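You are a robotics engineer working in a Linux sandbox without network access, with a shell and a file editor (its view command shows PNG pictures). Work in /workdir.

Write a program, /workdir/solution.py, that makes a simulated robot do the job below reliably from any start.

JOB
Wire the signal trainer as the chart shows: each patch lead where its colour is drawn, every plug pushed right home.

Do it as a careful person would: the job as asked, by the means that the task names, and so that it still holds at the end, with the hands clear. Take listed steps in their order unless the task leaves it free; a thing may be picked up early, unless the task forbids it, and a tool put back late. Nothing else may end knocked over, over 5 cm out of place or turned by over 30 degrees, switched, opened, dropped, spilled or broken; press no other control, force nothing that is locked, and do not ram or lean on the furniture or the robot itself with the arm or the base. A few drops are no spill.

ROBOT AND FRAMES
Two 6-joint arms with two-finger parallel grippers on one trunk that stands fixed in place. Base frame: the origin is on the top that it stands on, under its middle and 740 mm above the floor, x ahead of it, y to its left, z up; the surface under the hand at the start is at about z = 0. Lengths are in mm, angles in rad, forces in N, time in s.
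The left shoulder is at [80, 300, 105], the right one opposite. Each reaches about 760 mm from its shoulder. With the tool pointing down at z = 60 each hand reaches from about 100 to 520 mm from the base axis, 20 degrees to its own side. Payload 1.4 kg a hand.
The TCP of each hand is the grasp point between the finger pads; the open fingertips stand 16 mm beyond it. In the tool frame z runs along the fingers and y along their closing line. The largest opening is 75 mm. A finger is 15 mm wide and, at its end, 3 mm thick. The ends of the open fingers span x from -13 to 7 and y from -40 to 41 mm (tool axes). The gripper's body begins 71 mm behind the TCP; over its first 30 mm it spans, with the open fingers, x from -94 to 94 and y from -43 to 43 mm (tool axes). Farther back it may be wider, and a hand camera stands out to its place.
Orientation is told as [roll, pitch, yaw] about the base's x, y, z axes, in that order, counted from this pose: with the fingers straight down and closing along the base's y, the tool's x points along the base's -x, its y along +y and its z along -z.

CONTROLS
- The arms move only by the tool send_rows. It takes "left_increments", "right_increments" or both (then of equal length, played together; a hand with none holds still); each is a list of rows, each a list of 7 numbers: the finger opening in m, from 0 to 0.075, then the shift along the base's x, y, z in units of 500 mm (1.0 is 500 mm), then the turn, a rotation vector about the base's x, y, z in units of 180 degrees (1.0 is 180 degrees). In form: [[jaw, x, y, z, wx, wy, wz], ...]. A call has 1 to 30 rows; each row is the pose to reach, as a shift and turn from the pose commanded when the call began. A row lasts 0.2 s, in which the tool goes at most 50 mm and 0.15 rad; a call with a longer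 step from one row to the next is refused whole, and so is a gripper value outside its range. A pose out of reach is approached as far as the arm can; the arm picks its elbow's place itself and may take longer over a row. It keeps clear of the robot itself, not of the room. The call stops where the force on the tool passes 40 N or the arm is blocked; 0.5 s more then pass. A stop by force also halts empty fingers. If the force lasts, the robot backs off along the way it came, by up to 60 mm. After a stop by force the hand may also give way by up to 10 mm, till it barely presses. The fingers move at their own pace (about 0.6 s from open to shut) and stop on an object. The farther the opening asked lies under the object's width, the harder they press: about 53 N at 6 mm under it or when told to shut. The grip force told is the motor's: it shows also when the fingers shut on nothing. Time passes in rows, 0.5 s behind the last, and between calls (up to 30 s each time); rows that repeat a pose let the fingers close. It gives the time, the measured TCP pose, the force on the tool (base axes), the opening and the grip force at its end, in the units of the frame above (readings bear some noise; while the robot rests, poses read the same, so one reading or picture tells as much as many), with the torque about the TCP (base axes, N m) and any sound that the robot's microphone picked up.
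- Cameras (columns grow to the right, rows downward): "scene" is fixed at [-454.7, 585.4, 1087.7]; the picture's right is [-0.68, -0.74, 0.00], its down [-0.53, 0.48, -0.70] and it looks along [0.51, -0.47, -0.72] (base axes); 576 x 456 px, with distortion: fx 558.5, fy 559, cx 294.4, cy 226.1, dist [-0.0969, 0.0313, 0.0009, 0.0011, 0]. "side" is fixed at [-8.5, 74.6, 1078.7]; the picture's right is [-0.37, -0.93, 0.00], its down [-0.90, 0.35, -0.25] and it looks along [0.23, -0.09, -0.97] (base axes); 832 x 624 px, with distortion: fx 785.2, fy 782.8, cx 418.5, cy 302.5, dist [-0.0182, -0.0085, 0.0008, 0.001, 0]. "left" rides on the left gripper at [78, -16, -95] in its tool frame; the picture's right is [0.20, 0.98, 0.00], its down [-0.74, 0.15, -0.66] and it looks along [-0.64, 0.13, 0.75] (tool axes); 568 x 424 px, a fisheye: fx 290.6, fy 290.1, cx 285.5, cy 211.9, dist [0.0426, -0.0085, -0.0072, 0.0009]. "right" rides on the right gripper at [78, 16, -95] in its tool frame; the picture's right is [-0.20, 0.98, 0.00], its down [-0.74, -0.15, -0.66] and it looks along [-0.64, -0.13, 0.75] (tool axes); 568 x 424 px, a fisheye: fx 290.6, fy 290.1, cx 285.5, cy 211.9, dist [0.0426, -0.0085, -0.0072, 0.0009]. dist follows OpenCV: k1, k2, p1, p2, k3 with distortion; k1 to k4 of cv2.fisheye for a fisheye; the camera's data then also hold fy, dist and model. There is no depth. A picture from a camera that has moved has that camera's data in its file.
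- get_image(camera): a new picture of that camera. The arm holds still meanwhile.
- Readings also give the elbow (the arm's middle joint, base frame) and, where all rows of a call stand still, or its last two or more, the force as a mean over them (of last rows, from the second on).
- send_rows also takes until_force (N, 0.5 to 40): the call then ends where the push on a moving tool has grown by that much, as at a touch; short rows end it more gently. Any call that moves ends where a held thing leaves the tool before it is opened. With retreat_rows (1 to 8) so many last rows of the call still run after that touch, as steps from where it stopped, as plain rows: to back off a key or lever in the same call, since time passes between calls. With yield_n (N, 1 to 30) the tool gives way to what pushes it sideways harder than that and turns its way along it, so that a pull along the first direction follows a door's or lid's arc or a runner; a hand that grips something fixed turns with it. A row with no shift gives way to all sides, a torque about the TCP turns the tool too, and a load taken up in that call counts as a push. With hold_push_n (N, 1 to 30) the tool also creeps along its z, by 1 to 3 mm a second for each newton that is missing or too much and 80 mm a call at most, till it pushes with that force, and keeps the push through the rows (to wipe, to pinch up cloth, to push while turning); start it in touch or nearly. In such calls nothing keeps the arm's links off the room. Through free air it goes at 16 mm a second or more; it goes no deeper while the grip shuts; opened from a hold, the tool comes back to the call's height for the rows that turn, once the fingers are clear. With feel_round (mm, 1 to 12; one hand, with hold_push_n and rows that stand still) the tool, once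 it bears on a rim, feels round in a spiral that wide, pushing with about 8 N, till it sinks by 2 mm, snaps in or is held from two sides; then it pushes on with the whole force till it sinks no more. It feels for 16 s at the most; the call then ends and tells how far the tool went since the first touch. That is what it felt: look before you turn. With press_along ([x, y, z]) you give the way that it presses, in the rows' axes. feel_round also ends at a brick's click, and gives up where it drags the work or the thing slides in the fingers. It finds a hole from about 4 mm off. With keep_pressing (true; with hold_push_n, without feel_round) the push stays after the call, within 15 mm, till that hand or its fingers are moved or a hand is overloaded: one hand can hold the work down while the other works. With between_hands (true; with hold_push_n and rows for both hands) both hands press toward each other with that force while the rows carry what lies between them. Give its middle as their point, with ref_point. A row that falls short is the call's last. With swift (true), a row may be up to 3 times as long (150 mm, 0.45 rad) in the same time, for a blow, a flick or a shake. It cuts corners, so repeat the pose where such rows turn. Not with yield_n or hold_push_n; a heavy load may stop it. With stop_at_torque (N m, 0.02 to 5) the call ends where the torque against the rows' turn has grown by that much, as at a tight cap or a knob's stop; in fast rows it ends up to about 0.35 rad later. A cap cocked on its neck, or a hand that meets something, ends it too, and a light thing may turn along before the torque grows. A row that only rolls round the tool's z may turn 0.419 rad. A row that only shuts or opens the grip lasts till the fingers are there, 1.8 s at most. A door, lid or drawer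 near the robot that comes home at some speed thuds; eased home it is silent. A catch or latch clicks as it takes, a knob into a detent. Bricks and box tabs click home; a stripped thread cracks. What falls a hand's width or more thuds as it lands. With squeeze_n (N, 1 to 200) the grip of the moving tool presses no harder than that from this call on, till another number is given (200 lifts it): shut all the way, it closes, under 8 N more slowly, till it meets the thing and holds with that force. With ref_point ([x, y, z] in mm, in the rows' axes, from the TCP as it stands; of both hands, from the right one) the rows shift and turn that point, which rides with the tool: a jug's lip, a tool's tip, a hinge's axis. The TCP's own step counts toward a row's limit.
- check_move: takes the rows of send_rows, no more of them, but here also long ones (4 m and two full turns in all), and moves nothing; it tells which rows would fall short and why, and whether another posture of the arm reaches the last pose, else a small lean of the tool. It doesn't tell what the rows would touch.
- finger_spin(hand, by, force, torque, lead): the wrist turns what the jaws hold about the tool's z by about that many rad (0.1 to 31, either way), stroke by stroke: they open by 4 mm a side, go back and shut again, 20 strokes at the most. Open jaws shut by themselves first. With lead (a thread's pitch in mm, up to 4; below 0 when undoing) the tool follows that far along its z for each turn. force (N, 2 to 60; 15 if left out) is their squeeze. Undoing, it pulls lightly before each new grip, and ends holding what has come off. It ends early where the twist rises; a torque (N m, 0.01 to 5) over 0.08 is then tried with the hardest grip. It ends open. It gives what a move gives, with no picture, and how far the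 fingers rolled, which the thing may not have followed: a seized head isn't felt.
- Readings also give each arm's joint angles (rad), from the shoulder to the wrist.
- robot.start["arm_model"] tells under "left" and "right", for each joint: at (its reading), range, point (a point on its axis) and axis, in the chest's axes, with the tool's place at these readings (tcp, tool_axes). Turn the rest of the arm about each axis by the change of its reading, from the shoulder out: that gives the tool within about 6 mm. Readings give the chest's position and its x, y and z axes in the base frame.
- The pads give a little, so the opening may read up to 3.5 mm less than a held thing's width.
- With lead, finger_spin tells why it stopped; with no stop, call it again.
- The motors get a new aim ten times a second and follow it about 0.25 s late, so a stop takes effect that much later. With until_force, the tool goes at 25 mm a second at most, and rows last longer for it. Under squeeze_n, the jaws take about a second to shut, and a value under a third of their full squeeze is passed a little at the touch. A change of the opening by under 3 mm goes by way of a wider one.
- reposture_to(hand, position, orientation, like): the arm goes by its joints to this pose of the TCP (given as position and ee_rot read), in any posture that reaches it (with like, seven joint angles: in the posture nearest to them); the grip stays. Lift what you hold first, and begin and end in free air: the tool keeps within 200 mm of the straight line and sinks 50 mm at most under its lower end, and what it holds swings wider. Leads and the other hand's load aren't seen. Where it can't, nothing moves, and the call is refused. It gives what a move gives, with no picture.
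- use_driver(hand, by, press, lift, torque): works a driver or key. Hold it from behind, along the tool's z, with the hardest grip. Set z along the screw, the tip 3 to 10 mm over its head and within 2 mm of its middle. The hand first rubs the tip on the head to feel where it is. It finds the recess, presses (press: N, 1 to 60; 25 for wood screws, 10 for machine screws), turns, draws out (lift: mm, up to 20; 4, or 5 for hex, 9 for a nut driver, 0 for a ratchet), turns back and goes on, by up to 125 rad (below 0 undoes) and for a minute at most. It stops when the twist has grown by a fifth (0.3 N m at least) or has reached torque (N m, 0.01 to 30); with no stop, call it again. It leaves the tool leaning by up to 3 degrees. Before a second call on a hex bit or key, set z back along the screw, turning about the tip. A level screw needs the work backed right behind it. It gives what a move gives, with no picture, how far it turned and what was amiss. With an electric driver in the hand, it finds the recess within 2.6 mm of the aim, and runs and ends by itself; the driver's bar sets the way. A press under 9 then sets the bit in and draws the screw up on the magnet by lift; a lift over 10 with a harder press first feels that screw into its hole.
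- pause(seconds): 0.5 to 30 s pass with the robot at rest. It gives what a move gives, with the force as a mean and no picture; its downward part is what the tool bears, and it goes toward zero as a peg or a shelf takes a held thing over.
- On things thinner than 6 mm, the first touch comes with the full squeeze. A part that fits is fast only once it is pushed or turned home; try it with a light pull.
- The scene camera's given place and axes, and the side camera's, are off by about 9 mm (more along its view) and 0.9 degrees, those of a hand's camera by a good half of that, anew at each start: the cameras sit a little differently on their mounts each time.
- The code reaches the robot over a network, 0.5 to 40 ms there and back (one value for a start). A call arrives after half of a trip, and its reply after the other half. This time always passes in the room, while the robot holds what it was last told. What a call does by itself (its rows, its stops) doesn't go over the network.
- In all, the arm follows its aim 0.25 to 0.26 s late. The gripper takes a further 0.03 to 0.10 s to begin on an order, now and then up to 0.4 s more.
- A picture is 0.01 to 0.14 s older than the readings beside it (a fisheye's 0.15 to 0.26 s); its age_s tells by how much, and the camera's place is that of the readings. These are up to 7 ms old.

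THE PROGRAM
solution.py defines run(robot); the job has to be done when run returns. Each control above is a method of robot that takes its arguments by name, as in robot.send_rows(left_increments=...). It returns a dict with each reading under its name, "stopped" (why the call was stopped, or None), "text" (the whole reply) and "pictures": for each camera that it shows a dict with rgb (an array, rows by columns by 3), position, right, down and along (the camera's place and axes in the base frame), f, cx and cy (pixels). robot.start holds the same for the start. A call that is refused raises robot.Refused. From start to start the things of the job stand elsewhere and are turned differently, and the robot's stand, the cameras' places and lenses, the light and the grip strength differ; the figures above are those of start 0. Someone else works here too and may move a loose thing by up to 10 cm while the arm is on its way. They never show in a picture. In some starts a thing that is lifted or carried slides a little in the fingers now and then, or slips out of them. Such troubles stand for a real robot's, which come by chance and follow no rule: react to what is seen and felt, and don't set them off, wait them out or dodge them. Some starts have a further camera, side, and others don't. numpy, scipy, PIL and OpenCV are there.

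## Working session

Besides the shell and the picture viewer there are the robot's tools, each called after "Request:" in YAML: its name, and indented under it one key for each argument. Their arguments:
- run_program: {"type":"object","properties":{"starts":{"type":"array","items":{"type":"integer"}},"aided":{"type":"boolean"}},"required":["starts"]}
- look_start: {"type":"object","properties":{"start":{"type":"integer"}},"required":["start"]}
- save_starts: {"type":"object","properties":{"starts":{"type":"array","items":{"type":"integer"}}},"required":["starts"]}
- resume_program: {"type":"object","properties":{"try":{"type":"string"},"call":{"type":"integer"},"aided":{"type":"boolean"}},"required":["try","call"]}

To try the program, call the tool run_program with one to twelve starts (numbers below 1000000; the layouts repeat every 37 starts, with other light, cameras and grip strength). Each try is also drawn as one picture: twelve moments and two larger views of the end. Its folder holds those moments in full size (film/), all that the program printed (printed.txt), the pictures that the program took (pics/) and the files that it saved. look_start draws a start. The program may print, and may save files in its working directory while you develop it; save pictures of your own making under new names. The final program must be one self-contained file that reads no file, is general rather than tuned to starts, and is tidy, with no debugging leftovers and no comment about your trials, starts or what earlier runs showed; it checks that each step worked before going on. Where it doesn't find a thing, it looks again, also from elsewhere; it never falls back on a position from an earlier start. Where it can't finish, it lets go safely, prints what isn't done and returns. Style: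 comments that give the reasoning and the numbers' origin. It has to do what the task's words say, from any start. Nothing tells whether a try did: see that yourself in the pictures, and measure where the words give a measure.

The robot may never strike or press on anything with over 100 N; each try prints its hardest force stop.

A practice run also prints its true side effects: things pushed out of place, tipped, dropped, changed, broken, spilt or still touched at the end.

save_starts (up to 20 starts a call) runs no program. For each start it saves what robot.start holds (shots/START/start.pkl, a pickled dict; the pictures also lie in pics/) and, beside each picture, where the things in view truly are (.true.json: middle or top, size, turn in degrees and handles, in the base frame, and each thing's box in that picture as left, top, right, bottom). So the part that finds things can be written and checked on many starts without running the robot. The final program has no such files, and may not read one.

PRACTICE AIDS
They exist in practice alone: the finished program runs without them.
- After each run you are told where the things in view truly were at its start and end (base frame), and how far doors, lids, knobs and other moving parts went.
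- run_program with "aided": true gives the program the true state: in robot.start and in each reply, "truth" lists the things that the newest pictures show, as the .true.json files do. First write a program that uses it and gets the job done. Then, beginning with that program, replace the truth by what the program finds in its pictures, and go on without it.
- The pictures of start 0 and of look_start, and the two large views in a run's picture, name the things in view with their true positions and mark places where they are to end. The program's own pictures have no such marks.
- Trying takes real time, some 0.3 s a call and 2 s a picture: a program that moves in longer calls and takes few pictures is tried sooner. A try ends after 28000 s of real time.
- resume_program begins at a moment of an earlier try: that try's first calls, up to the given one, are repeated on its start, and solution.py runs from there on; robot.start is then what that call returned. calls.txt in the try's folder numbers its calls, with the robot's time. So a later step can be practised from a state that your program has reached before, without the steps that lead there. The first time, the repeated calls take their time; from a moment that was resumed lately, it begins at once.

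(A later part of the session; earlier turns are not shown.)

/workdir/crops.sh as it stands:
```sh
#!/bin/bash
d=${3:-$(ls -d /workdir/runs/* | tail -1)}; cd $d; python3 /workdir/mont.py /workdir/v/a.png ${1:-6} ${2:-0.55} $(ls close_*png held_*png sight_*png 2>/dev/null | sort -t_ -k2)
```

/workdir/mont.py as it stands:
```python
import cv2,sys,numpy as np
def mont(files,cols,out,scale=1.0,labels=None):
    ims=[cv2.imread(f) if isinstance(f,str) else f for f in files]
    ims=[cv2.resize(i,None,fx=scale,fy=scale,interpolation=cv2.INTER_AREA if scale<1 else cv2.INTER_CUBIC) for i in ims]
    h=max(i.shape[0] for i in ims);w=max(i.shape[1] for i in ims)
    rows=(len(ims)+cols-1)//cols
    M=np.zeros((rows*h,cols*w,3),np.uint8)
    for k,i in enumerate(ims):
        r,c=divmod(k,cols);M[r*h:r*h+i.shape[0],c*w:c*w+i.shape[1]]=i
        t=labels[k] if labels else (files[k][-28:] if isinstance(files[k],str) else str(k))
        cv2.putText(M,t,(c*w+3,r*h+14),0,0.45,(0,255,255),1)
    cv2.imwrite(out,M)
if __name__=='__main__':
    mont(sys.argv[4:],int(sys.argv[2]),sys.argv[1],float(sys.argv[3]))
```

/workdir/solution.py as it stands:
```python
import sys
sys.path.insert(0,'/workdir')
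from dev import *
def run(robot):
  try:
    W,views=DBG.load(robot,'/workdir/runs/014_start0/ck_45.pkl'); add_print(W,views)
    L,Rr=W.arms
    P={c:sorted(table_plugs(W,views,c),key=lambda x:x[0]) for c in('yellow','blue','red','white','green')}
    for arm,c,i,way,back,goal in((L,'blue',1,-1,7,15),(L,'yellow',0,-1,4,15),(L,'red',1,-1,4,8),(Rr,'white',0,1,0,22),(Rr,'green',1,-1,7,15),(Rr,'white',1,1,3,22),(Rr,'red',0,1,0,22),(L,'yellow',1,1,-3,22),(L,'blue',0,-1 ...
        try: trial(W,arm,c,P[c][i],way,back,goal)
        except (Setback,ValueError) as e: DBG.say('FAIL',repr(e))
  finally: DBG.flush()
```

```bash
cd /workdir; grep -v travel $(ls -d runs/* | tail -1)/log.txt | cut -c1-150; ./crops.sh 8 0.42
```

```text
[47] close blue 0.83 [460.  197.2   6.5] 251.33 moved [ 1.2 -5.5  0.8] truth (array([445., 202.,   6.]), 90, -102.0)
[47] gauge [13.5 -9.1  0. ]
[47] == TRIAL blue way -1 back 7 slant -54.79 cost 0.89
[51] down [ 1.4 -1.9  5.4] [0.9 2.5 7.5]
[53] gripped [ 2.  -3.2  3.8] 11.7 6.7
[55] taken grip [-2.3 -0.1 16.3] -54 tooltilt -35.2 pad [ 85.4 252.6  26.4] tip [ 74.8 218.5  24. ] w 11.7 6.7 [-0.5 -1.9 -4. ]
[57] before [ 0.3 -1.3  0.2]
[58] pivot 3.47 short -7.18 -3.55 12.0 4.5 [ 6.4 -2.3  2.6]
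[59] expected [ 6.2  0.  15. ] 15
[60] off grip [ 8.7  1.8 14.5] 22 tooltilt -23.5 pad [ -5.1 155.2  80.8] tip [ -3.7 159.9  44.5] w 11.7 5.1 [ 0.5 -1.8 -1.9]
[61] held blue [ 8.7  0.5 14.5] 29.5 q 0.77 w 11.7 tilt 6.0 truth tilt 2 d [12.3 -8.4  0. ]
[66] close yellow 0.83 [334.3 166.8   7.1] 283.81 moved [-0.4 -0.1  1.3] truth (array([323., 168.,   6.]), 90, -59.0)
[66] gauge [12.4 -5.6  0. ]
[66] == TRIAL yellow way -1 back 4 slant -54.94 cost 0.3
[69] down [-0.4  1.   2.3] [-0.4  6.  13.7]
[71] gripped [-1.1 -0.5  2.1] 16.5 3.2
[72] gripped [-1.2 -0.5  2.1] 16.5 2.6
[73] gripped [-1.2 -0.5  2.1] 16.5 2.9
[74] gripped [-1.2 -0.5  2.1] 16.5 3.3
[75] gripped [-1.2 -0.4  2.1] 16.5 3.0
[76] gripped [-1.2 -0.4  2.1] 16.5 2.5
[77] gripped [-1.2 -0.4  2.1] 16.2 2.9
[78] gripped [-1.2 -0.4  2.1] 16.2 2.1
[80] taken grip [ 5.  -0.4 24.3] -54 tooltilt -35.3 pad [-39.2 219.5  33.3] tip [-30.8 186.2  19.6] w 11.4 6.9 [ 1.1  1.3 -3.2]
[81]    STOP stopped in row 15 (left hand): the held thing left the tool; the commanded pose is now the measured 
[81] FAIL Setback('the left arm was held up on its way')
```

View /workdir/v/a.png

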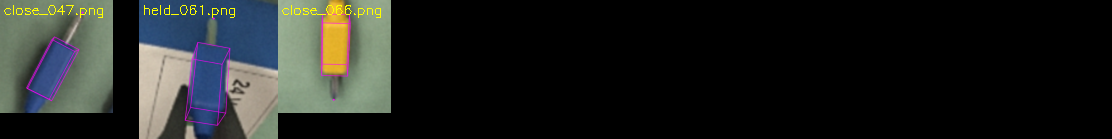

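```bash
cd /workdir && ls && wc -l src/*.py dev.py build.py && cat build.py && cat src/a_geom.py src/b_arm.py
```

```text
__pycache__
arm.py
ba.py
build.py
crops.sh
dev.py
last.sh
lastpics.sh
lib.py
mont.py
panel.py
pics
runs
shots
solution.py
src
start0
t1.py
t10.py
t11.py
t12.py
t2.py
t3.py
t4.py
t5.py
t6.py
t7.py
t8.py
t9.py
v
  218 src/a_geom.py
  157 src/b_arm.py
  147 src/c_panel.py
  128 src/d_plug.py
  185 src/e_bench.py
   72 src/f_chart.py
  186 src/g_setup.py
  133 src/h_job.py
  138 dev.py
    3 build.py
 1367 total
import glob,sys
def source(): return ''.join(open(f).read() for f in sorted(glob.glob('/workdir/src/*.py')))
if __name__=='__main__': open('/workdir/solution.py','w').write(source())
import copy

import cv2
import numpy as np
from scipy import ndimage
from scipy.optimize import least_squares
from scipy.spatial.transform import Rotation

UP = np.array([0., 0., 1.])
DOWN = np.diag([-1., 1., -1.])      # tool axes at roll = pitch = yaw = 0
DEG = np.pi / 180


# ---------------------------------------------------------------- geometry

def turn(axis, angle):
    """Rotation matrices about base axis 0, 1 or 2, for any array of angles."""
    angle = np.asarray(angle, float)
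    i, j = (axis + 1) % 3, (axis + 2) % 3
    R = np.zeros(angle.shape + (3, 3))
    R[..., axis, axis] = 1
    R[..., i, i] = R[..., j, j] = np.cos(angle)
    R[..., j, i] = np.sin(angle)
    R[..., i, j] = -np.sin(angle)
    return R


def exp_rot(v):
    return Rotation.from_rotvec(v).as_matrix()


def log_rot(R):
    return Rotation.from_matrix(R).as_rotvec()


def inv(R):
    return np.swapaxes(R, -1, -2)


def apply(R, v):
    return (R @ np.asarray(v, float)[..., None])[..., 0]


def vec(*parts):
    return np.stack(np.broadcast_arrays(*parts), -1).astype(float)


def norm(v):
    return np.linalg.norm(v, axis=-1)


def unit(v):
    return v / (norm(v)[..., None] + 1e-12)


def heading(angle):
    return vec(np.cos(angle), np.sin(angle), 0)


def bearing(v):
    return np.arctan2(v[..., 1], v[..., 0])


def wrap(angle):
    return (angle + np.pi) % (2 * np.pi) - np.pi


def combos(*axes):
    """Every combination of the given values, as one flat array for each axis."""
    return [a.ravel() for a in np.meshgrid(*axes, indexing='ij')]


def tool_axes(side, tilt):
    """Tool with its camera side toward the bearing `side`; tilt > 0 lifts that side."""
    return turn(2, np.asarray(side) + np.pi) @ turn(1, tilt) @ DOWN


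class Kinematics:
    """Closed-form model of an arm: a yaw joint, three parallel pitch joints, two wrist joints."""
    USED = [0, 1, 3, 4, 5, 6]           # the third of the seven listed joints is fixed

    def __init__(self, start, hand):
        model, chest = start['arm_model'][hand], np.array(start['chest position'])
        at, self.range, points, axes = (np.array(model[k], float)[self.USED]
                                        for k in ('at', 'range', 'point', 'axis'))
        self.range[0] = np.sort(self.range[0] * np.sign(axes[0, 2]))    # the left yaw reads mirrored
        # Turn the model to the posture with the upper arm upright and the tool straight down.
        chain = np.vstack([points, model['tcp']]) + chest
        change = np.array([0, 0, 1, 1, 1, 0]) * np.pi / 2 - at
        for i in range(5, -1, -1):
            chain[i + 1:] = (chain[i + 1:] - chain[i]) @ exp_rot(unit(axes[i]) * change[i]).T + chain[i]
        self.base = chain[0] * [1, 1, 0]
        wrist = vec(chain[5, 0], self.base[1], chain[4, 2])
        self.wrist = DOWN @ (wrist - chain[6])
        # Links in the arm's plane, as complex numbers (outward + i * up).
        self.links = np.diff(np.vstack([self.base, chain[1:4], wrist]) @ [1, 0, 1j])

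    def plane(self, q):
        pitch = np.cumsum(q[..., :4] * [0, 1, 1, 1], -1) - np.array([0, 0, .5, 1]) * np.pi
        return np.cumsum(self.links * np.exp(-1j * pitch), -1), pitch[..., 3]

    def joints(self, q):
        """Places of shoulder, elbow, wrist pitch joint and wrist centre."""
        c = self.plane(q)[0]
        return self.base + c.real[..., None] * heading(q[..., :1]) + c.imag[..., None] * UP

    def forward(self, q):
        R = (turn(2, q[..., 0]) @ turn(1, self.plane(q)[1]) @ turn(0, np.pi / 2 - q[..., 4])
             @ turn(2, -q[..., 5]) @ DOWN)
        return self.joints(q)[..., 3, :] - R @ self.wrist, R

    def inverse(self, p, R):
        w = p + R @ self.wrist - self.base
        yaw = bearing(w)
        M = turn(2, -yaw) @ R @ DOWN
        pitch = np.arctan2(M[..., 0, 2], M[..., 2, 2])
        shoulder, upper, fore, last = self.links
        c = np.hypot(w[..., 0], w[..., 1]) + 1j * w[..., 2] - shoulder - last * np.exp(-1j * pitch)
        bend = np.arccos(np.clip((abs(c) ** 2 - abs(upper) ** 2 - abs(fore) ** 2)
                                 / (2 * abs(upper * fore)), -1, 1))
        lean = np.angle((abs(upper) + abs(fore) * np.exp(-1j * bend)) * upper / c)
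        elbow = bend + np.angle(fore / upper) + np.pi / 2
        return vec(yaw, lean, elbow, pitch + np.pi - lean - elbow,
                   np.pi / 2 + np.arcsin(np.clip(M[..., 1, 2], -1, 1)),
                   -np.arctan2(M[..., 1, 0], M[..., 1, 1]))

    def margin(self, q):
        """Distance (rad) to the nearest joint limit; a nearly stretched arm counts as one."""
        room = np.minimum(q - self.range[:, 0], self.range[:, 1] - q).min(-1)
        return np.minimum(room, q[..., 2] - .6)

    def jacobian(self, q, point):
        """Motion (m/rad) of a point of the tool for each joint."""
        p, R = self.forward(q + 1e-4 * np.eye(7, 6))
        moved = p + R @ point
        return (moved[:6] - moved[6]).T * 10

    def gravity(self, q):
        """Rough weight torques (N m), from lumped masses (kg) along a light arm."""
        def energy(q):
            z = self.plane(q)[0].imag
            p, R = self.forward(q)
            return (z @ [.75, 1.25, .95, .4] + .7 * (p + R @ [-40, 0, -110])[..., 2]) * 9.81e-3
        e = energy(q[..., None, :] + 1e-4 * np.eye(7, 6))
        return (e[..., 6:] - e[..., :6]) / 1e-4


class View:
    """A picture with its lens and its place; the columns of R are right, down and along."""

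    def __init__(self, picture, t=None, R=None):
        self.picture, self.rgb = picture, picture['rgb']
        self.t = np.array(picture['position'], float) if t is None else t
        self.R = R if R is not None else Rotation.from_matrix(
            np.array([picture[k] for k in ('right', 'down', 'along')]).T).as_matrix()
        self.focal = np.array([picture['f'], picture.get('fy', picture['f'])])
        self.centre = np.array([picture['cx'], picture['cy']])
        self.dist = np.array(picture.get('dist', np.zeros(5)), float)
        self.fisheye = picture.get('model') == 'fisheye'

    def at(self, t, R):
        view = copy.copy(self)
        view.t, view.R = t, R
        return view

    def within(self, t, R):
        """The same view, told in the frame that stands at (t, R)."""
        return self.at(R.T @ (self.t - t), R.T @ self.R)

    def lens(self, c):
        """Pixels of points in camera axes; points far outside the lens's field land off the picture."""
        x, y, z = c[..., 0], c[..., 1], c[..., 2]
        r = np.hypot(x, y) + 1e-9
        angle = np.arctan2(r, z)
        if self.fisheye:
            gain = angle * np.polyval(np.r_[self.dist[3::-1], 1], angle * angle) / r
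            flat = np.where((angle < 1.25)[..., None], c[..., :2] * gain[..., None], 9)
        else:
            k1, k2, p1, p2, k3 = self.dist
            x, y = x / np.maximum(z, 1), y / np.maximum(z, 1)
            r2 = x * x + y * y
            gain = 1 + r2 * (k1 + r2 * (k2 + r2 * k3))
            flat = np.where((angle < .85)[..., None],
                            vec(x * gain + 2 * p1 * x * y + p2 * (r2 + 2 * x * x),
                                y * gain + 2 * p2 * x * y + p1 * (r2 + 2 * y * y)), 9)
        return flat * self.focal + self.centre

    def project(self, points):
        return self.lens((points - self.t) @ self.R)

    def ray(self, uv):
        flat = (np.asarray(uv, float) - self.centre) / self.focal
        if self.fisheye:
            angle = r = norm(flat)
            for _ in range(8):
                angle = r / np.polyval(np.r_[self.dist[3::-1], 1], np.minimum(angle, 1.25) ** 2)
            c = np.concatenate([unit(flat) * np.sin(angle)[..., None], np.cos(angle)[..., None]], -1)
        else:
            flat = cv2.undistortPoints(flat.reshape(-1, 1, 2), np.eye(3), self.dist).reshape(flat.shape)
            c = unit(vec(flat[..., 0], flat[..., 1], 1))
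        return c @ self.R.T

    def on_plane(self, uv, z):
        ray = self.ray(uv)
        return self.t + ray * (z - self.t[2]) / ray[..., 2:]


def sample(image, uv):
    """Bilinear values of an image at any array of pixels; 0 outside."""
    flat = uv.reshape(-1, 2).astype(np.float32)
    n = len(flat)
    flat = np.pad(flat, ((0, -n % 1024), (0, 0))).reshape(-1, 1024, 2)
    values = cv2.remap(image, flat, None, cv2.INTER_LINEAR)
    return values.reshape((-1,) + image.shape[2:])[:n].reshape(uv.shape[:-1] + image.shape[2:])


def grid(x0, x1, y0, y1, step, z=0.):
    return vec(np.arange(x0, x1, step)[:, None], np.arange(y0, y1, step), z)


# ---------------------------------------------------------------- one arm

STIFFNESS = np.array([80., 80., 80., 10., 10., 10.])        # of the joint servos, N m/rad
PLAY = np.array([9., 15., 15., 14., 14., 12.]) * 1e-3       # friction torque over stiffness, rad
# What is calibrated, as (usual value, spread): joint zeros (rad), sag under weight (rad/N m),
# backlash of the gears (rad), the camera's shift (mm) and turn (rad) on its mount, and the
# lean of the arm's base (rad).
USUAL, SPREAD = np.array(
    [(0, .015), (0, .01), (0, .01), (0, .035), (0, .035), (0, .035)]
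    + [(0, 1e-9), (.0005, .001), (.0005, .001), (.004, .004), (0, .003), (0, 1e-9)]
    + [(.0025, .002), (.0005, .001), (.0005, .001), (.0005, .001), (.001, .002), (.001, .002)]
    + [(0, 5)] * 3 + [(0, .007)] * 3 + [(0, .006)] * 2).T


class Arm:
    """Moves one arm in calibrated coordinates.

    A joint stays put until its aim is PLAY ahead of it, so every aim is given that lead in
    the direction in which the joint has to go. `lag` is the aim's present lead.
    """

    def __init__(self, robot, hand):
        self.robot, self.hand = robot, hand
        self.kin = Kinematics(robot.start, hand)
        self.errors = USUAL.copy()
        self.lag = np.zeros(6)
        self.jaw = robot.start[hand + '_width']
        self.white = np.ones(3)
        self.mount = View(robot.start['pictures'][hand]).within(*self.read_pose(robot.start))
        self.note(robot.start)

    def read_pose(self, reply):
        return (np.array(reply[self.hand + '_position'], float),
                Rotation.from_euler('xyz', reply[self.hand + '_ee_rot']).as_matrix() @ DOWN)

    def note(self, reply):
        self.reply = reply
        self.q = self.kin.inverse(*self.read_pose(reply))
        self.width = reply[self.hand + '_width']
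        self.force = np.array(reply[self.hand + '_force'])
        self.squeeze = reply[self.hand + '_finger_force']

    def bend(self, q, lag=0., errors=None):
        """True joint angles less the motors' angles."""
        errors = self.errors if errors is None else errors
        return errors[:6] + errors[6:12] * self.kin.gravity(q) - errors[12:18] * np.clip(lag / PLAY, -1, 1)

    def place(self, q, lag=0., errors=None):
        """Where the tool truly is at the motor angles q."""
        errors = self.errors if errors is None else errors
        p, R = self.kin.forward(q + self.bend(q, lag, errors))
        lean = exp_rot(np.r_[errors[24:], 0])
        return (p - self.kin.base) @ lean.T + self.kin.base, lean @ R

    @property
    def pose(self):
        return self.place(self.q, self.lag)

    def solve(self, p, R, lag=0.):
        lean = exp_rot(np.r_[self.errors[24:], 0])
        q = self.kin.inverse((p - self.kin.base) @ lean + self.kin.base, lean.T @ R)
        return q - self.bend(q - self.errors[:6], lag)

    def camera(self, errors=None):
        """The camera's calibrated place in the tool frame."""
        errors = self.errors if errors is None else errors
        return self.mount.t + errors[18:21], exp_rot(errors[21:24]) @ self.mount.R

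    def view(self, picture, q, lag):
        (p, R), (t, M) = self.place(q, lag), self.camera()
        view = View(picture, p + R @ t, R @ M)
        view.arm, view.q, view.lag, view.width = self, q, lag, self.width
        return view

    def look(self):
        picture = self.robot.get_image(camera=self.hand)['pictures'][self.hand]
        return self.view(picture, self.q.copy(), self.lag.copy())

    def send(self, aims, hold=1, touching=False, **options):
        """Plays joint aims as rows; returns why the call was stopped, or None."""
        before, aims = self.q, np.array([self.q + self.lag, *aims, *[aims[-1]] * hold])
        p, R = self.kin.forward(aims)
        rows = np.c_[np.full(len(aims) - 1, self.jaw / 1000), (p[1:] - p[0]) / 500,
                     log_rot(R[1:] @ R[0].T) / np.pi]
        self.note(self.robot.send_rows(**{self.hand + '_increments': rows.tolist()}, **options))
        self.lag = aims[-1] - self.q
        if self.reply['stopped']:
            self.lag = np.zeros(6)          # a stop sets the aim to where the arm is
        elif not touching:
            # A joint that has travelled trails by its whole play, whatever was believed before.
            last = aims[-1] - aims[-2 - hold]
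            travelled = (abs(self.q - before) > .02) & (abs(last) > .004)
            self.lag = np.where(travelled, PLAY * np.sign(last), np.clip(self.lag, -PLAY, PLAY))
        return self.reply['stopped']

    def play(self, aims, step=35., hold=1, **options):
        """Sends aims in rows of at most `step` mm and 0.11 rad, in as many calls as it takes."""
        for _ in range(12):
            rows, last = [], self.q + self.lag
            for aim in aims:
                p, R = self.kin.forward(np.linspace(last, aim, 9))
                n = int(8 * max(norm(np.diff(p, axis=0)).max() / step,
                                norm(log_rot(R[1:] @ inv(R[:-1]))).max() / .11)) + 1
                rows += list(np.linspace(last, aim, n + 1)[1:])
                last = aim
            if len(rows) + hold <= 30:
                return self.send(rows, hold=hold, **options)
            if self.send(rows[:25], hold=0, **options):
                return self.reply['stopped']
            aims = rows[25:]
        return 'the arm does not follow'

    def follow(self, path, **options):
        """Takes the joints through the given motor angles."""
        q, lag, aims = self.q, self.lag, []
        for goal in path:
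            moves = abs(goal - q) > .0015
            q, lag = np.where(moves, goal, q), np.where(moves, PLAY * np.sign(goal - q), lag)
            aims.append(q + lag)
        return self.play(aims, **options)

    def straight(self, p, R=None, pitch=12.):
        """Motor angles along the straight way to a pose."""
        p0, R0 = self.pose
        w = np.zeros(3) if R is None else log_rot(R @ R0.T)
        part = np.linspace(0, 1, int(max(norm(p - p0) / pitch, norm(w) / .09)) + 2)[1:, None]
        return self.solve(p0 + part * (p - p0), exp_rot(part * w) @ R0, self.lag)

    def glide(self, p, R=None, **options):
        return self.follow(self.straight(p, R), **options)

    def pushing(self, p, R, force, point):
        """The aim at which the soft joints hold a pose while the tool's `point` exerts `force`."""
        q = self.solve(p, R)
        return q + self.kin.jacobian(q, point).T @ force / STIFFNESS

    def grip(self, opening, **options):
        self.jaw = opening
        return self.send([self.q + self.lag], hold=0, touching=True, **options)

    def align(self, point, goal):
        """Turns the wrist until the shoulder alone can lower the tool's `point` onto `goal`.

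        The large joints stick and slip by 2 to 4 mm at the tool, the wrist by less than 1 mm if it
        always comes slowly from the same side. Returns the joints' remaining changes.
        """
        wrist, used = np.array([0, 0, 0, 1, 1, 0]), [1, 3, 4]
        for attempt in range(6):
            (p, R), change = self.pose, np.zeros(6)
            change[used] = np.linalg.solve(self.kin.jacobian(self.q, point)[:, used] * 1e3, goal - p - R @ point)
            if attempt == 5 or attempt and norm(change * wrist) < .003:
                return change
            lead = self.lag if attempt else np.where(wrist, PLAY, self.lag)
            aim = self.q + lead + change * wrist
            self.send([aim - back * wrist for back in (.06, .06, .04, .025, .018, .012, .008, .004, 0)], touching=True)
```

```bash
cd /workdir && cat src/c_panel.py src/d_plug.py
```

```text
# ---------------------------------------------------------------- the trainer's panel

# The trainer's frame stands on the table under the middle of the controller's row of sockets,
# x toward the chart, y to the left. Its sizes were measured with the calibrated hand cameras.
TOP = 51.
CASE = np.array([[-129., -143.5, 0.], [38.5, 143.5, TOP]])
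SOCKETS = np.array([[0, 122.5 - 35 * i, TOP] for i in range(8)]
                   + [[-66.9, y, TOP] for y in (114, 76, 19, -19, -76, -114)])
LABELS = ['24 V', 'IN 1', 'IN 2', 'OUT 1', 'OUT 2', 'OUT 3', 'COM 1', 'COM 2',
          'MOTOR +', 'MOTOR -', 'SENSOR +', 'SENSOR -', 'LAMP +', 'LAMP -']
KNOBS = np.array([[-100., 95.], [-100., 0.], [-100., -95.]])    # motor, sensor and lamp, 25 mm high
COLLARS = 'rggyyykkrkrkrk'
COLLAR_RADIUS = 7.1
# How a collar darkens the white panel, as a direction in log RGB.
COLLAR_TINTS = {'r': (.13, .7, .7), 'g': (.72, .36, .6), 'y': (.02, .2, .98), 'k': (.58, .58, .58)}


def collar_maps(plan, step):
    """For each collar colour, how much each spot of a plan view looks like such a socket."""
    plan = np.log(plan.astype(np.float32) + 12)
    n = int(13 / step) + 1
    x, y = np.mgrid[-n:n + 1, -n:n + 1] * step
    r, contrast = np.hypot(x, y), []
    for k in range(6):
        sector = np.cos(np.arctan2(y, x) - k * np.pi / 3) > .8
        inner, outer = sector & (r > 2.9) & (r < 6.7), sector & (r > 9.3) & (r < 12.5)
        contrast.append(cv2.filter2D(plan, -1, outer / outer.sum() - inner / inner.sum()))
    contrast = np.array(contrast)
    all_round = np.clip(np.sort(contrast[..., 2], 0)[:3].mean(0) / .45, 0, 1)
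    tint = unit(np.median(contrast, 0))
    return {k: (all_round * np.clip(1 - norm(tint - v) / .55, 0, 1)).astype(np.float32)
            for k, v in COLLAR_TINTS.items()}


def search_panel(view, area, step, yaws):
    """Best (score, x, y, yaw) of the socket pattern within area = (x0, x1, y0, y1)."""
    spots = grid(*area, step, TOP)
    maps = {k: cv2.dilate(m, np.ones((int(6 / step),) * 2))
            for k, m in collar_maps(sample(view.rgb, view.project(spots)), step).items()}
    best = (0., 0., 0., 0.)
    for yaw in yaws:
        shifts = np.round(SOCKETS @ turn(2, yaw).T / step).astype(int)
        total = sum(np.roll(maps[k], -s[:2], (0, 1)) for s, k in zip(shifts, COLLARS))
        i = np.unravel_index(cv2.blur(total, (3, 3)).argmax(), total.shape)
        best = max(best, (total[i], *spots[i][:2], yaw))
    return best


def resect(view, points, pixels, scale, shift=25., twist=.08, guess=None):
    """The view moved so that the points fall on the pixels; errors over `scale` px count less."""
    def moved(x):
        return view.at(view.t + x[:3] * shift, exp_rot(x[3:] * twist) @ view.R)

    def misfit(x):
        e = moved(x).project(points) - pixels
        size = norm(e)[:, None] / scale + 1e-9
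        return np.r_[(e * np.sqrt(np.log1p(size * size)) / size).ravel() * 2 / scale, x]
    guess = guess or view
    return moved(least_squares(misfit, np.r_[(guess.t - view.t) / shift, log_rot(guess.R @ view.R.T) / twist]).x)


def collar_centres(view, span):
    """Pixels of the collars whose rims are found within `span` mm of where `view` expects them."""
    out = heading(np.arange(32) * np.pi / 16)
    radii = COLLAR_RADIUS + np.arange(-span - 1, span + 1.01, .25)
    blue = sample(view.rgb[..., 2].astype(np.float32),
                  view.project(SOCKETS[:, None, None] + out[:, None] * radii[:, None]))
    slope = 4 * ndimage.gaussian_filter1d(np.log(blue + 40), 1.6, order=1, mode='nearest')[..., 4:-4]
    peak = slope.argmax(2)
    inner = np.clip(peak, 1, slope.shape[2] - 2)
    a, b, c = (np.take_along_axis(slope, (inner + j)[..., None], 2)[..., 0] for j in (-1, 0, 1))
    rim = radii[4:-4][inner] + .25 * np.clip(.5 * (a - c) / (a - 2 * b + c - 1e-9), -1, 1) - COLLAR_RADIUS
    model, found = out + UP, {}
    for i, seen in enumerate((peak == inner) & (b > .1)):
        weight = seen * 1.
        for scale in (1.5, 1, .6, .4, .3):
            x = np.linalg.lstsq(np.vstack([model * weight[:, None], UP]), np.r_[rim[i] * weight, 0], rcond=None)[0]
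            weight = seen / (1 + ((rim[i] - model @ x) / scale) ** 2)
        if (seen & (abs(rim[i] - model @ x) < .4)).sum() >= 20 and abs(x[2]) < .9:
            found[i] = view.project(SOCKETS[i] + x * [1, 1, 0])
    return found


def find_collars(view, reach):
    """Socket numbers and pixels, from a view (in the trainer's frame) up to `reach` mm off."""
    score, x, y, yaw = search_panel(view, (-100 - reach, 30 + reach, -150 - reach, 150 + reach), 1.,
                                    np.arange(-8, 8.1, 2) * DEG)
    if score < 2:
        return {}
    view = view.within(vec(x, y, 0), turn(2, yaw))
    spots = grid(-95, 30, -150, 150, 1., TOP)
    maps, found = collar_maps(sample(view.rgb, view.project(spots)), 1.), {}
    for i, k in enumerate(COLLARS):
        near = maps[k] * (norm(spots - SOCKETS[i]) < 12)
        if near.max() > .25:
            found[i] = view.project(spots[near > .9 * near.max()].mean(0))
    for scale, span in ((4., 3), (.7, 2)):
        if len(found) >= 4:
            view = resect(view, SOCKETS[list(found)], np.array(list(found.values())), scale)
            found = collar_centres(view, span)
    return {i: uv for i, uv in found.items() if norm(view.project(SOCKETS[i]) - uv) < 1.}


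class Print:
    """The panel's lettering as the cameras saw it while bare: a landmark once plugs hide the collars."""
    STEP, HALF = .5, 18                 # mm per pixel; pixels from a patch's middle to its edge

    def __init__(self, views):
        self.spots = grid(CASE[0, 0] - 15, CASE[1, 0] + 15, CASE[0, 1] - 15, CASE[1, 1] + 15, self.STEP, TOP)
        self.ink = np.ma.median(np.ma.stack([self.plan(view) for view in views]), 0).filled(0).astype(np.float32)
        flat = ((norm(self.spots[..., None, :2] - KNOBS).min(-1) > 24)
                & (box_distance(self.spots * [1, 1, .5], *CASE) < -9))
        corners = cv2.goodFeaturesToTrack(self.ink, 110, .02, 15, mask=flat.astype(np.uint8), blockSize=15)
        self.marks = corners[:, 0, ::-1].astype(int)

    def plan(self, view):
        uv = view.project(self.spots)
        shade = np.log(sample(view.rgb.min(-1).astype(np.float32), uv) + 25)
        seen = (sample(view.sight, uv) > .9).astype(np.float32)
        return np.ma.array(smooth(shade, .8) - smooth(shade * seen, 10) / (smooth(seen, 10) + 1e-6), mask=seen == 0)

    def matches(self, view, reach):
        """Points of the print, and the pixels at which they show within `reach` mm of the expected."""
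        plan, points, pixels = self.plan(view).filled(0).astype(np.float32), [], []
        a, b = self.HALF, self.HALF + int(reach / self.STEP)
        for i, j in self.marks:
            window = plan[i - b:i + b + 1, j - b:j + b + 1]
            score = cv2.matchTemplate(window, self.ink[i - a:i + a + 1, j - a:j + a + 1], cv2.TM_CCOEFF_NORMED)
            u, v = np.unravel_index(score.argmax(), score.shape)
            if score[u, v] > .75 and 0 < min(u, v) and max(u, v) < len(score) - 1:
                low, high = score[[u - 1, u], [v, v - 1]], score[[u + 1, u], [v, v + 1]]
                peak = [u, v] + .5 * (low - high) / (low + high - 2 * score[u, v] - 1e-9)
                points.append(self.spots[i, j])
                pixels.append(view.project(self.spots[i, j] + vec(*(peak - b + a) * self.STEP, 0)))
        return np.array(points), np.array(pixels)

    def register(self, view):
        """A view (in the trainer's frame) moved to where it truly was, or None if too little shows."""
        moved = view
        for reach, scale in ((12, 2.), (3, .5)):
            points, pixels = self.matches(moved, reach)
            if len(points) < 6:
                return None
            moved = resect(view, points, pixels, scale, 4., .015, moved)
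        return moved if (norm(moved.project(points) - pixels) < 1).sum() >= 6 else None


# ---------------------------------------------------------------- seeing plugs

# A plug's frame lies in the middle of its square body, x toward the pin's tip.
HALF_BODY = np.array([13., 6., 6.])
ROUNDING = 1.5
TIP = 30.
# Shares of red, green and blue under white balance, and how far from them a pixel may lie.
HUES = {'red': ((.66, .18, .16), .36), 'yellow': ((.485, .40, .115), .26),
        'blue': ((.175, .29, .535), .22), 'green': ((.215, .49, .295), .16),
        'white': ((.333, .333, .333), .055), 'black': ((.333, .333, .333), .11)}
TABLE_HUE = np.array([.30, .366, .334])


def smooth(image, sigma):
    return cv2.GaussianBlur(image, (0, 0), sigma)


def ramp(x, zero, one):
    return np.clip((x - zero) / (one - zero), 0, 1)


def colour_layers(view, colour):
    """Layers: how well a pixel fits a lead's colour, then its shade and two hue measures."""
    rgb = smooth(view.rgb.astype(np.float32), .6) / view.arm.white.astype(np.float32) + 1.5
    hue, shade = rgb / rgb.sum(-1, keepdims=True), np.log(rgb.mean(-1))
    centre, reach = HUES[colour]
    fits = ramp(norm(hue - centre), reach, .3 * reach)
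    if colour in ('white', 'black'):
        # Shade is judged against the table nearby, which evens out shadows and exposure.
        table = (norm(hue - TABLE_HUE) < .022)[::4, ::4].astype(np.float32)
        usual = (shade[::4, ::4] * table).sum() / table.sum() if table.sum() > 200 else np.percentile(shade, 85) - .5
        level = (smooth(shade[::4, ::4] * table, 5) + .02 * usual) / (smooth(table, 5) + .02)
        above = shade - cv2.resize(level, shade.shape[::-1])
        fits = fits * (ramp(above, -.25, .2) if colour == 'white' else ramp(above, -.25, -.75))
    return np.dstack([fits, shade / .4, (hue[..., 1] - hue[..., 0]) / .066,
                      (hue[..., 1] - hue[..., 2]) / .1]).astype(np.float32)


def plug_axes(x):
    """x: middle (3), bearing of the pin, its dip, roll about it."""
    return turn(2, x[..., 3]) @ turn(1, x[..., 4]) @ turn(0, x[..., 5])


def plug_fit(view, layers, middle, axes, blur):
    """(support, length) of the outlines of plugs at many poses: support / length is 1 at best.

    The outline of the body and the sleeve behind it must part the lead's colour from other
    colours; the bare pin must differ from what lies beside it and beyond its tip.
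    """
    ray = unit(middle - view.t)[:, None]
    edges = inv(axes)
    across = np.cross(ray, edges)
    seen, across = norm(across), unit(across)
    corner = (np.sign(across @ axes) * (1 - np.eye(3)) * (HALF_BODY - ROUNDING)) @ edges + ROUNDING * across
    which = [0] * 5 + [1, 1, 2, 2]
    along = edges[:, which] * np.array([-10, -5, 0, 5, 10, -3.3, 3.3, -3.3, 3.3])[:, None]
    axis, side = edges[:, :1], across[:, :1]
    along = np.concatenate([along, axis * np.array([-16., -19.5, -25.])[:, None]], 1)
    rim = np.concatenate([corner[:, which], side * np.array([3.7, 2.8, 1.8])[:, None]], 1)
    out = across[:, which + [0] * 3]
    depth = np.minimum(blur, np.r_[[9.] * 9, 3.7, 2.8, 1.8])[:, None]
    points = [along + s * (rim + d * out) for s in (1, -1) for d in (-depth, blur)]
    fits = sample(layers, view.project(middle[:, None] + np.array(points)))[..., 0]
    weight = seen[:, which + [0] * 3] * np.r_[[5.] * 9, 3, 3, 3]
    support = ((fits[0] - fits[1] + fits[2] - fits[3]) * weight).sum(1)

    onward = np.cross(side, ray)
    pin = axis * np.array([19., 22.5, 26., TIP - 1])[:, None]
    pin[:, 3:] -= onward * (blur - .6)
    beyond = axis * (TIP - 1) + onward * (blur + 1)
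    points = np.concatenate([pin - .7 * side, pin + .7 * side, pin - (2.5 + blur) * side,
                             pin + (2.5 + blur) * side, beyond], 1)
    f = sample(layers, view.project(middle[:, None] + points))[..., 1:]
    f, beyond = f[:, :16].reshape(-1, 4, 4, 3), f[:, 16]

    def differs(a, b):
        return np.tanh(norm(a - b))
    stands_out = (np.minimum(differs(f[:, :2], f[:, 2:3]), differs(f[:, :2], f[:, 3:])).mean(1)
                  * ramp(norm(f[:, :2, :, 1:]).mean(1), 2., 1.))
    ends = np.minimum(differs(beyond, f[:, 2, 3]), differs(beyond, f[:, 3, 3]))
    support += stands_out @ [6., 6., 6., 12.] - 12 * ends
    return support, 2 * weight.sum(1) + 30


def optimise(score, x, spread, rounds=14, size=240):
    """Cross-entropy search; score(population, blur) is asked with ever sharper outlines."""
    random = np.random.default_rng(0)
    shape = np.diag(spread)
    for blur in np.geomspace(2.5, .7, rounds):
        population = x + random.standard_normal((size, len(x))) @ shape
        best = population[np.argsort(-score(population, blur))[:size // 8]]
        cov = .7 * (best - x).T @ (best - x) / len(best) + .3 * shape.T @ shape
        x, shape = best.mean(0), np.linalg.cholesky(cov + 1e-12 * np.eye(len(x))).T
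    return x


def fit_plug(sights, x, spread, trust):
    """Refines a plug's pose x in (view, layers) pairs; `trust` is how far x may plausibly be off.

    Returns the pose and how well it fits each view.
    """
    def fits(population, blur):
        return np.array([plug_fit(v, layers, population[:, :3], plug_axes(population), blur)
                         for v, layers in sights])

    def score(population, blur):
        support, length = np.swapaxes(fits(population, blur), 0, 1)
        return (support - .3 * length).sum(0) - 2 * (((population - x) / trust) ** 2).sum(1)
    best = optimise(score, x, spread)
    support, length = fits(best[None], 1.5)[..., 0].T
    return best, support / length


def plug_blobs(view, layers, area, z):
    """Middles and bearings of plug-sized patches of the colour, supposing that they lie at z."""
    spots = grid(*area, 1., z)
    mask = (sample(layers, view.project(spots))[..., 0] > .5) & (unit(view.t - spots)[..., 2] > .45)
    disc = cv2.getStructuringElement(cv2.MORPH_ELLIPSE, (9, 9))
    mask = cv2.morphologyEx(cv2.morphologyEx(mask.astype(np.uint8), cv2.MORPH_CLOSE, np.ones((2, 2))),
                            cv2.MORPH_OPEN, disc)
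    labels, blobs = ndimage.label(mask)[0], []
    for i, box in enumerate(ndimage.find_objects(labels)):
        points = spots[box][labels[box] == i + 1]
        if 150 < len(points) < 1600:
            blobs.append((points.mean(0), bearing(np.linalg.eigh(np.cov(points.T))[1][:, 2])))
    return blobs
```

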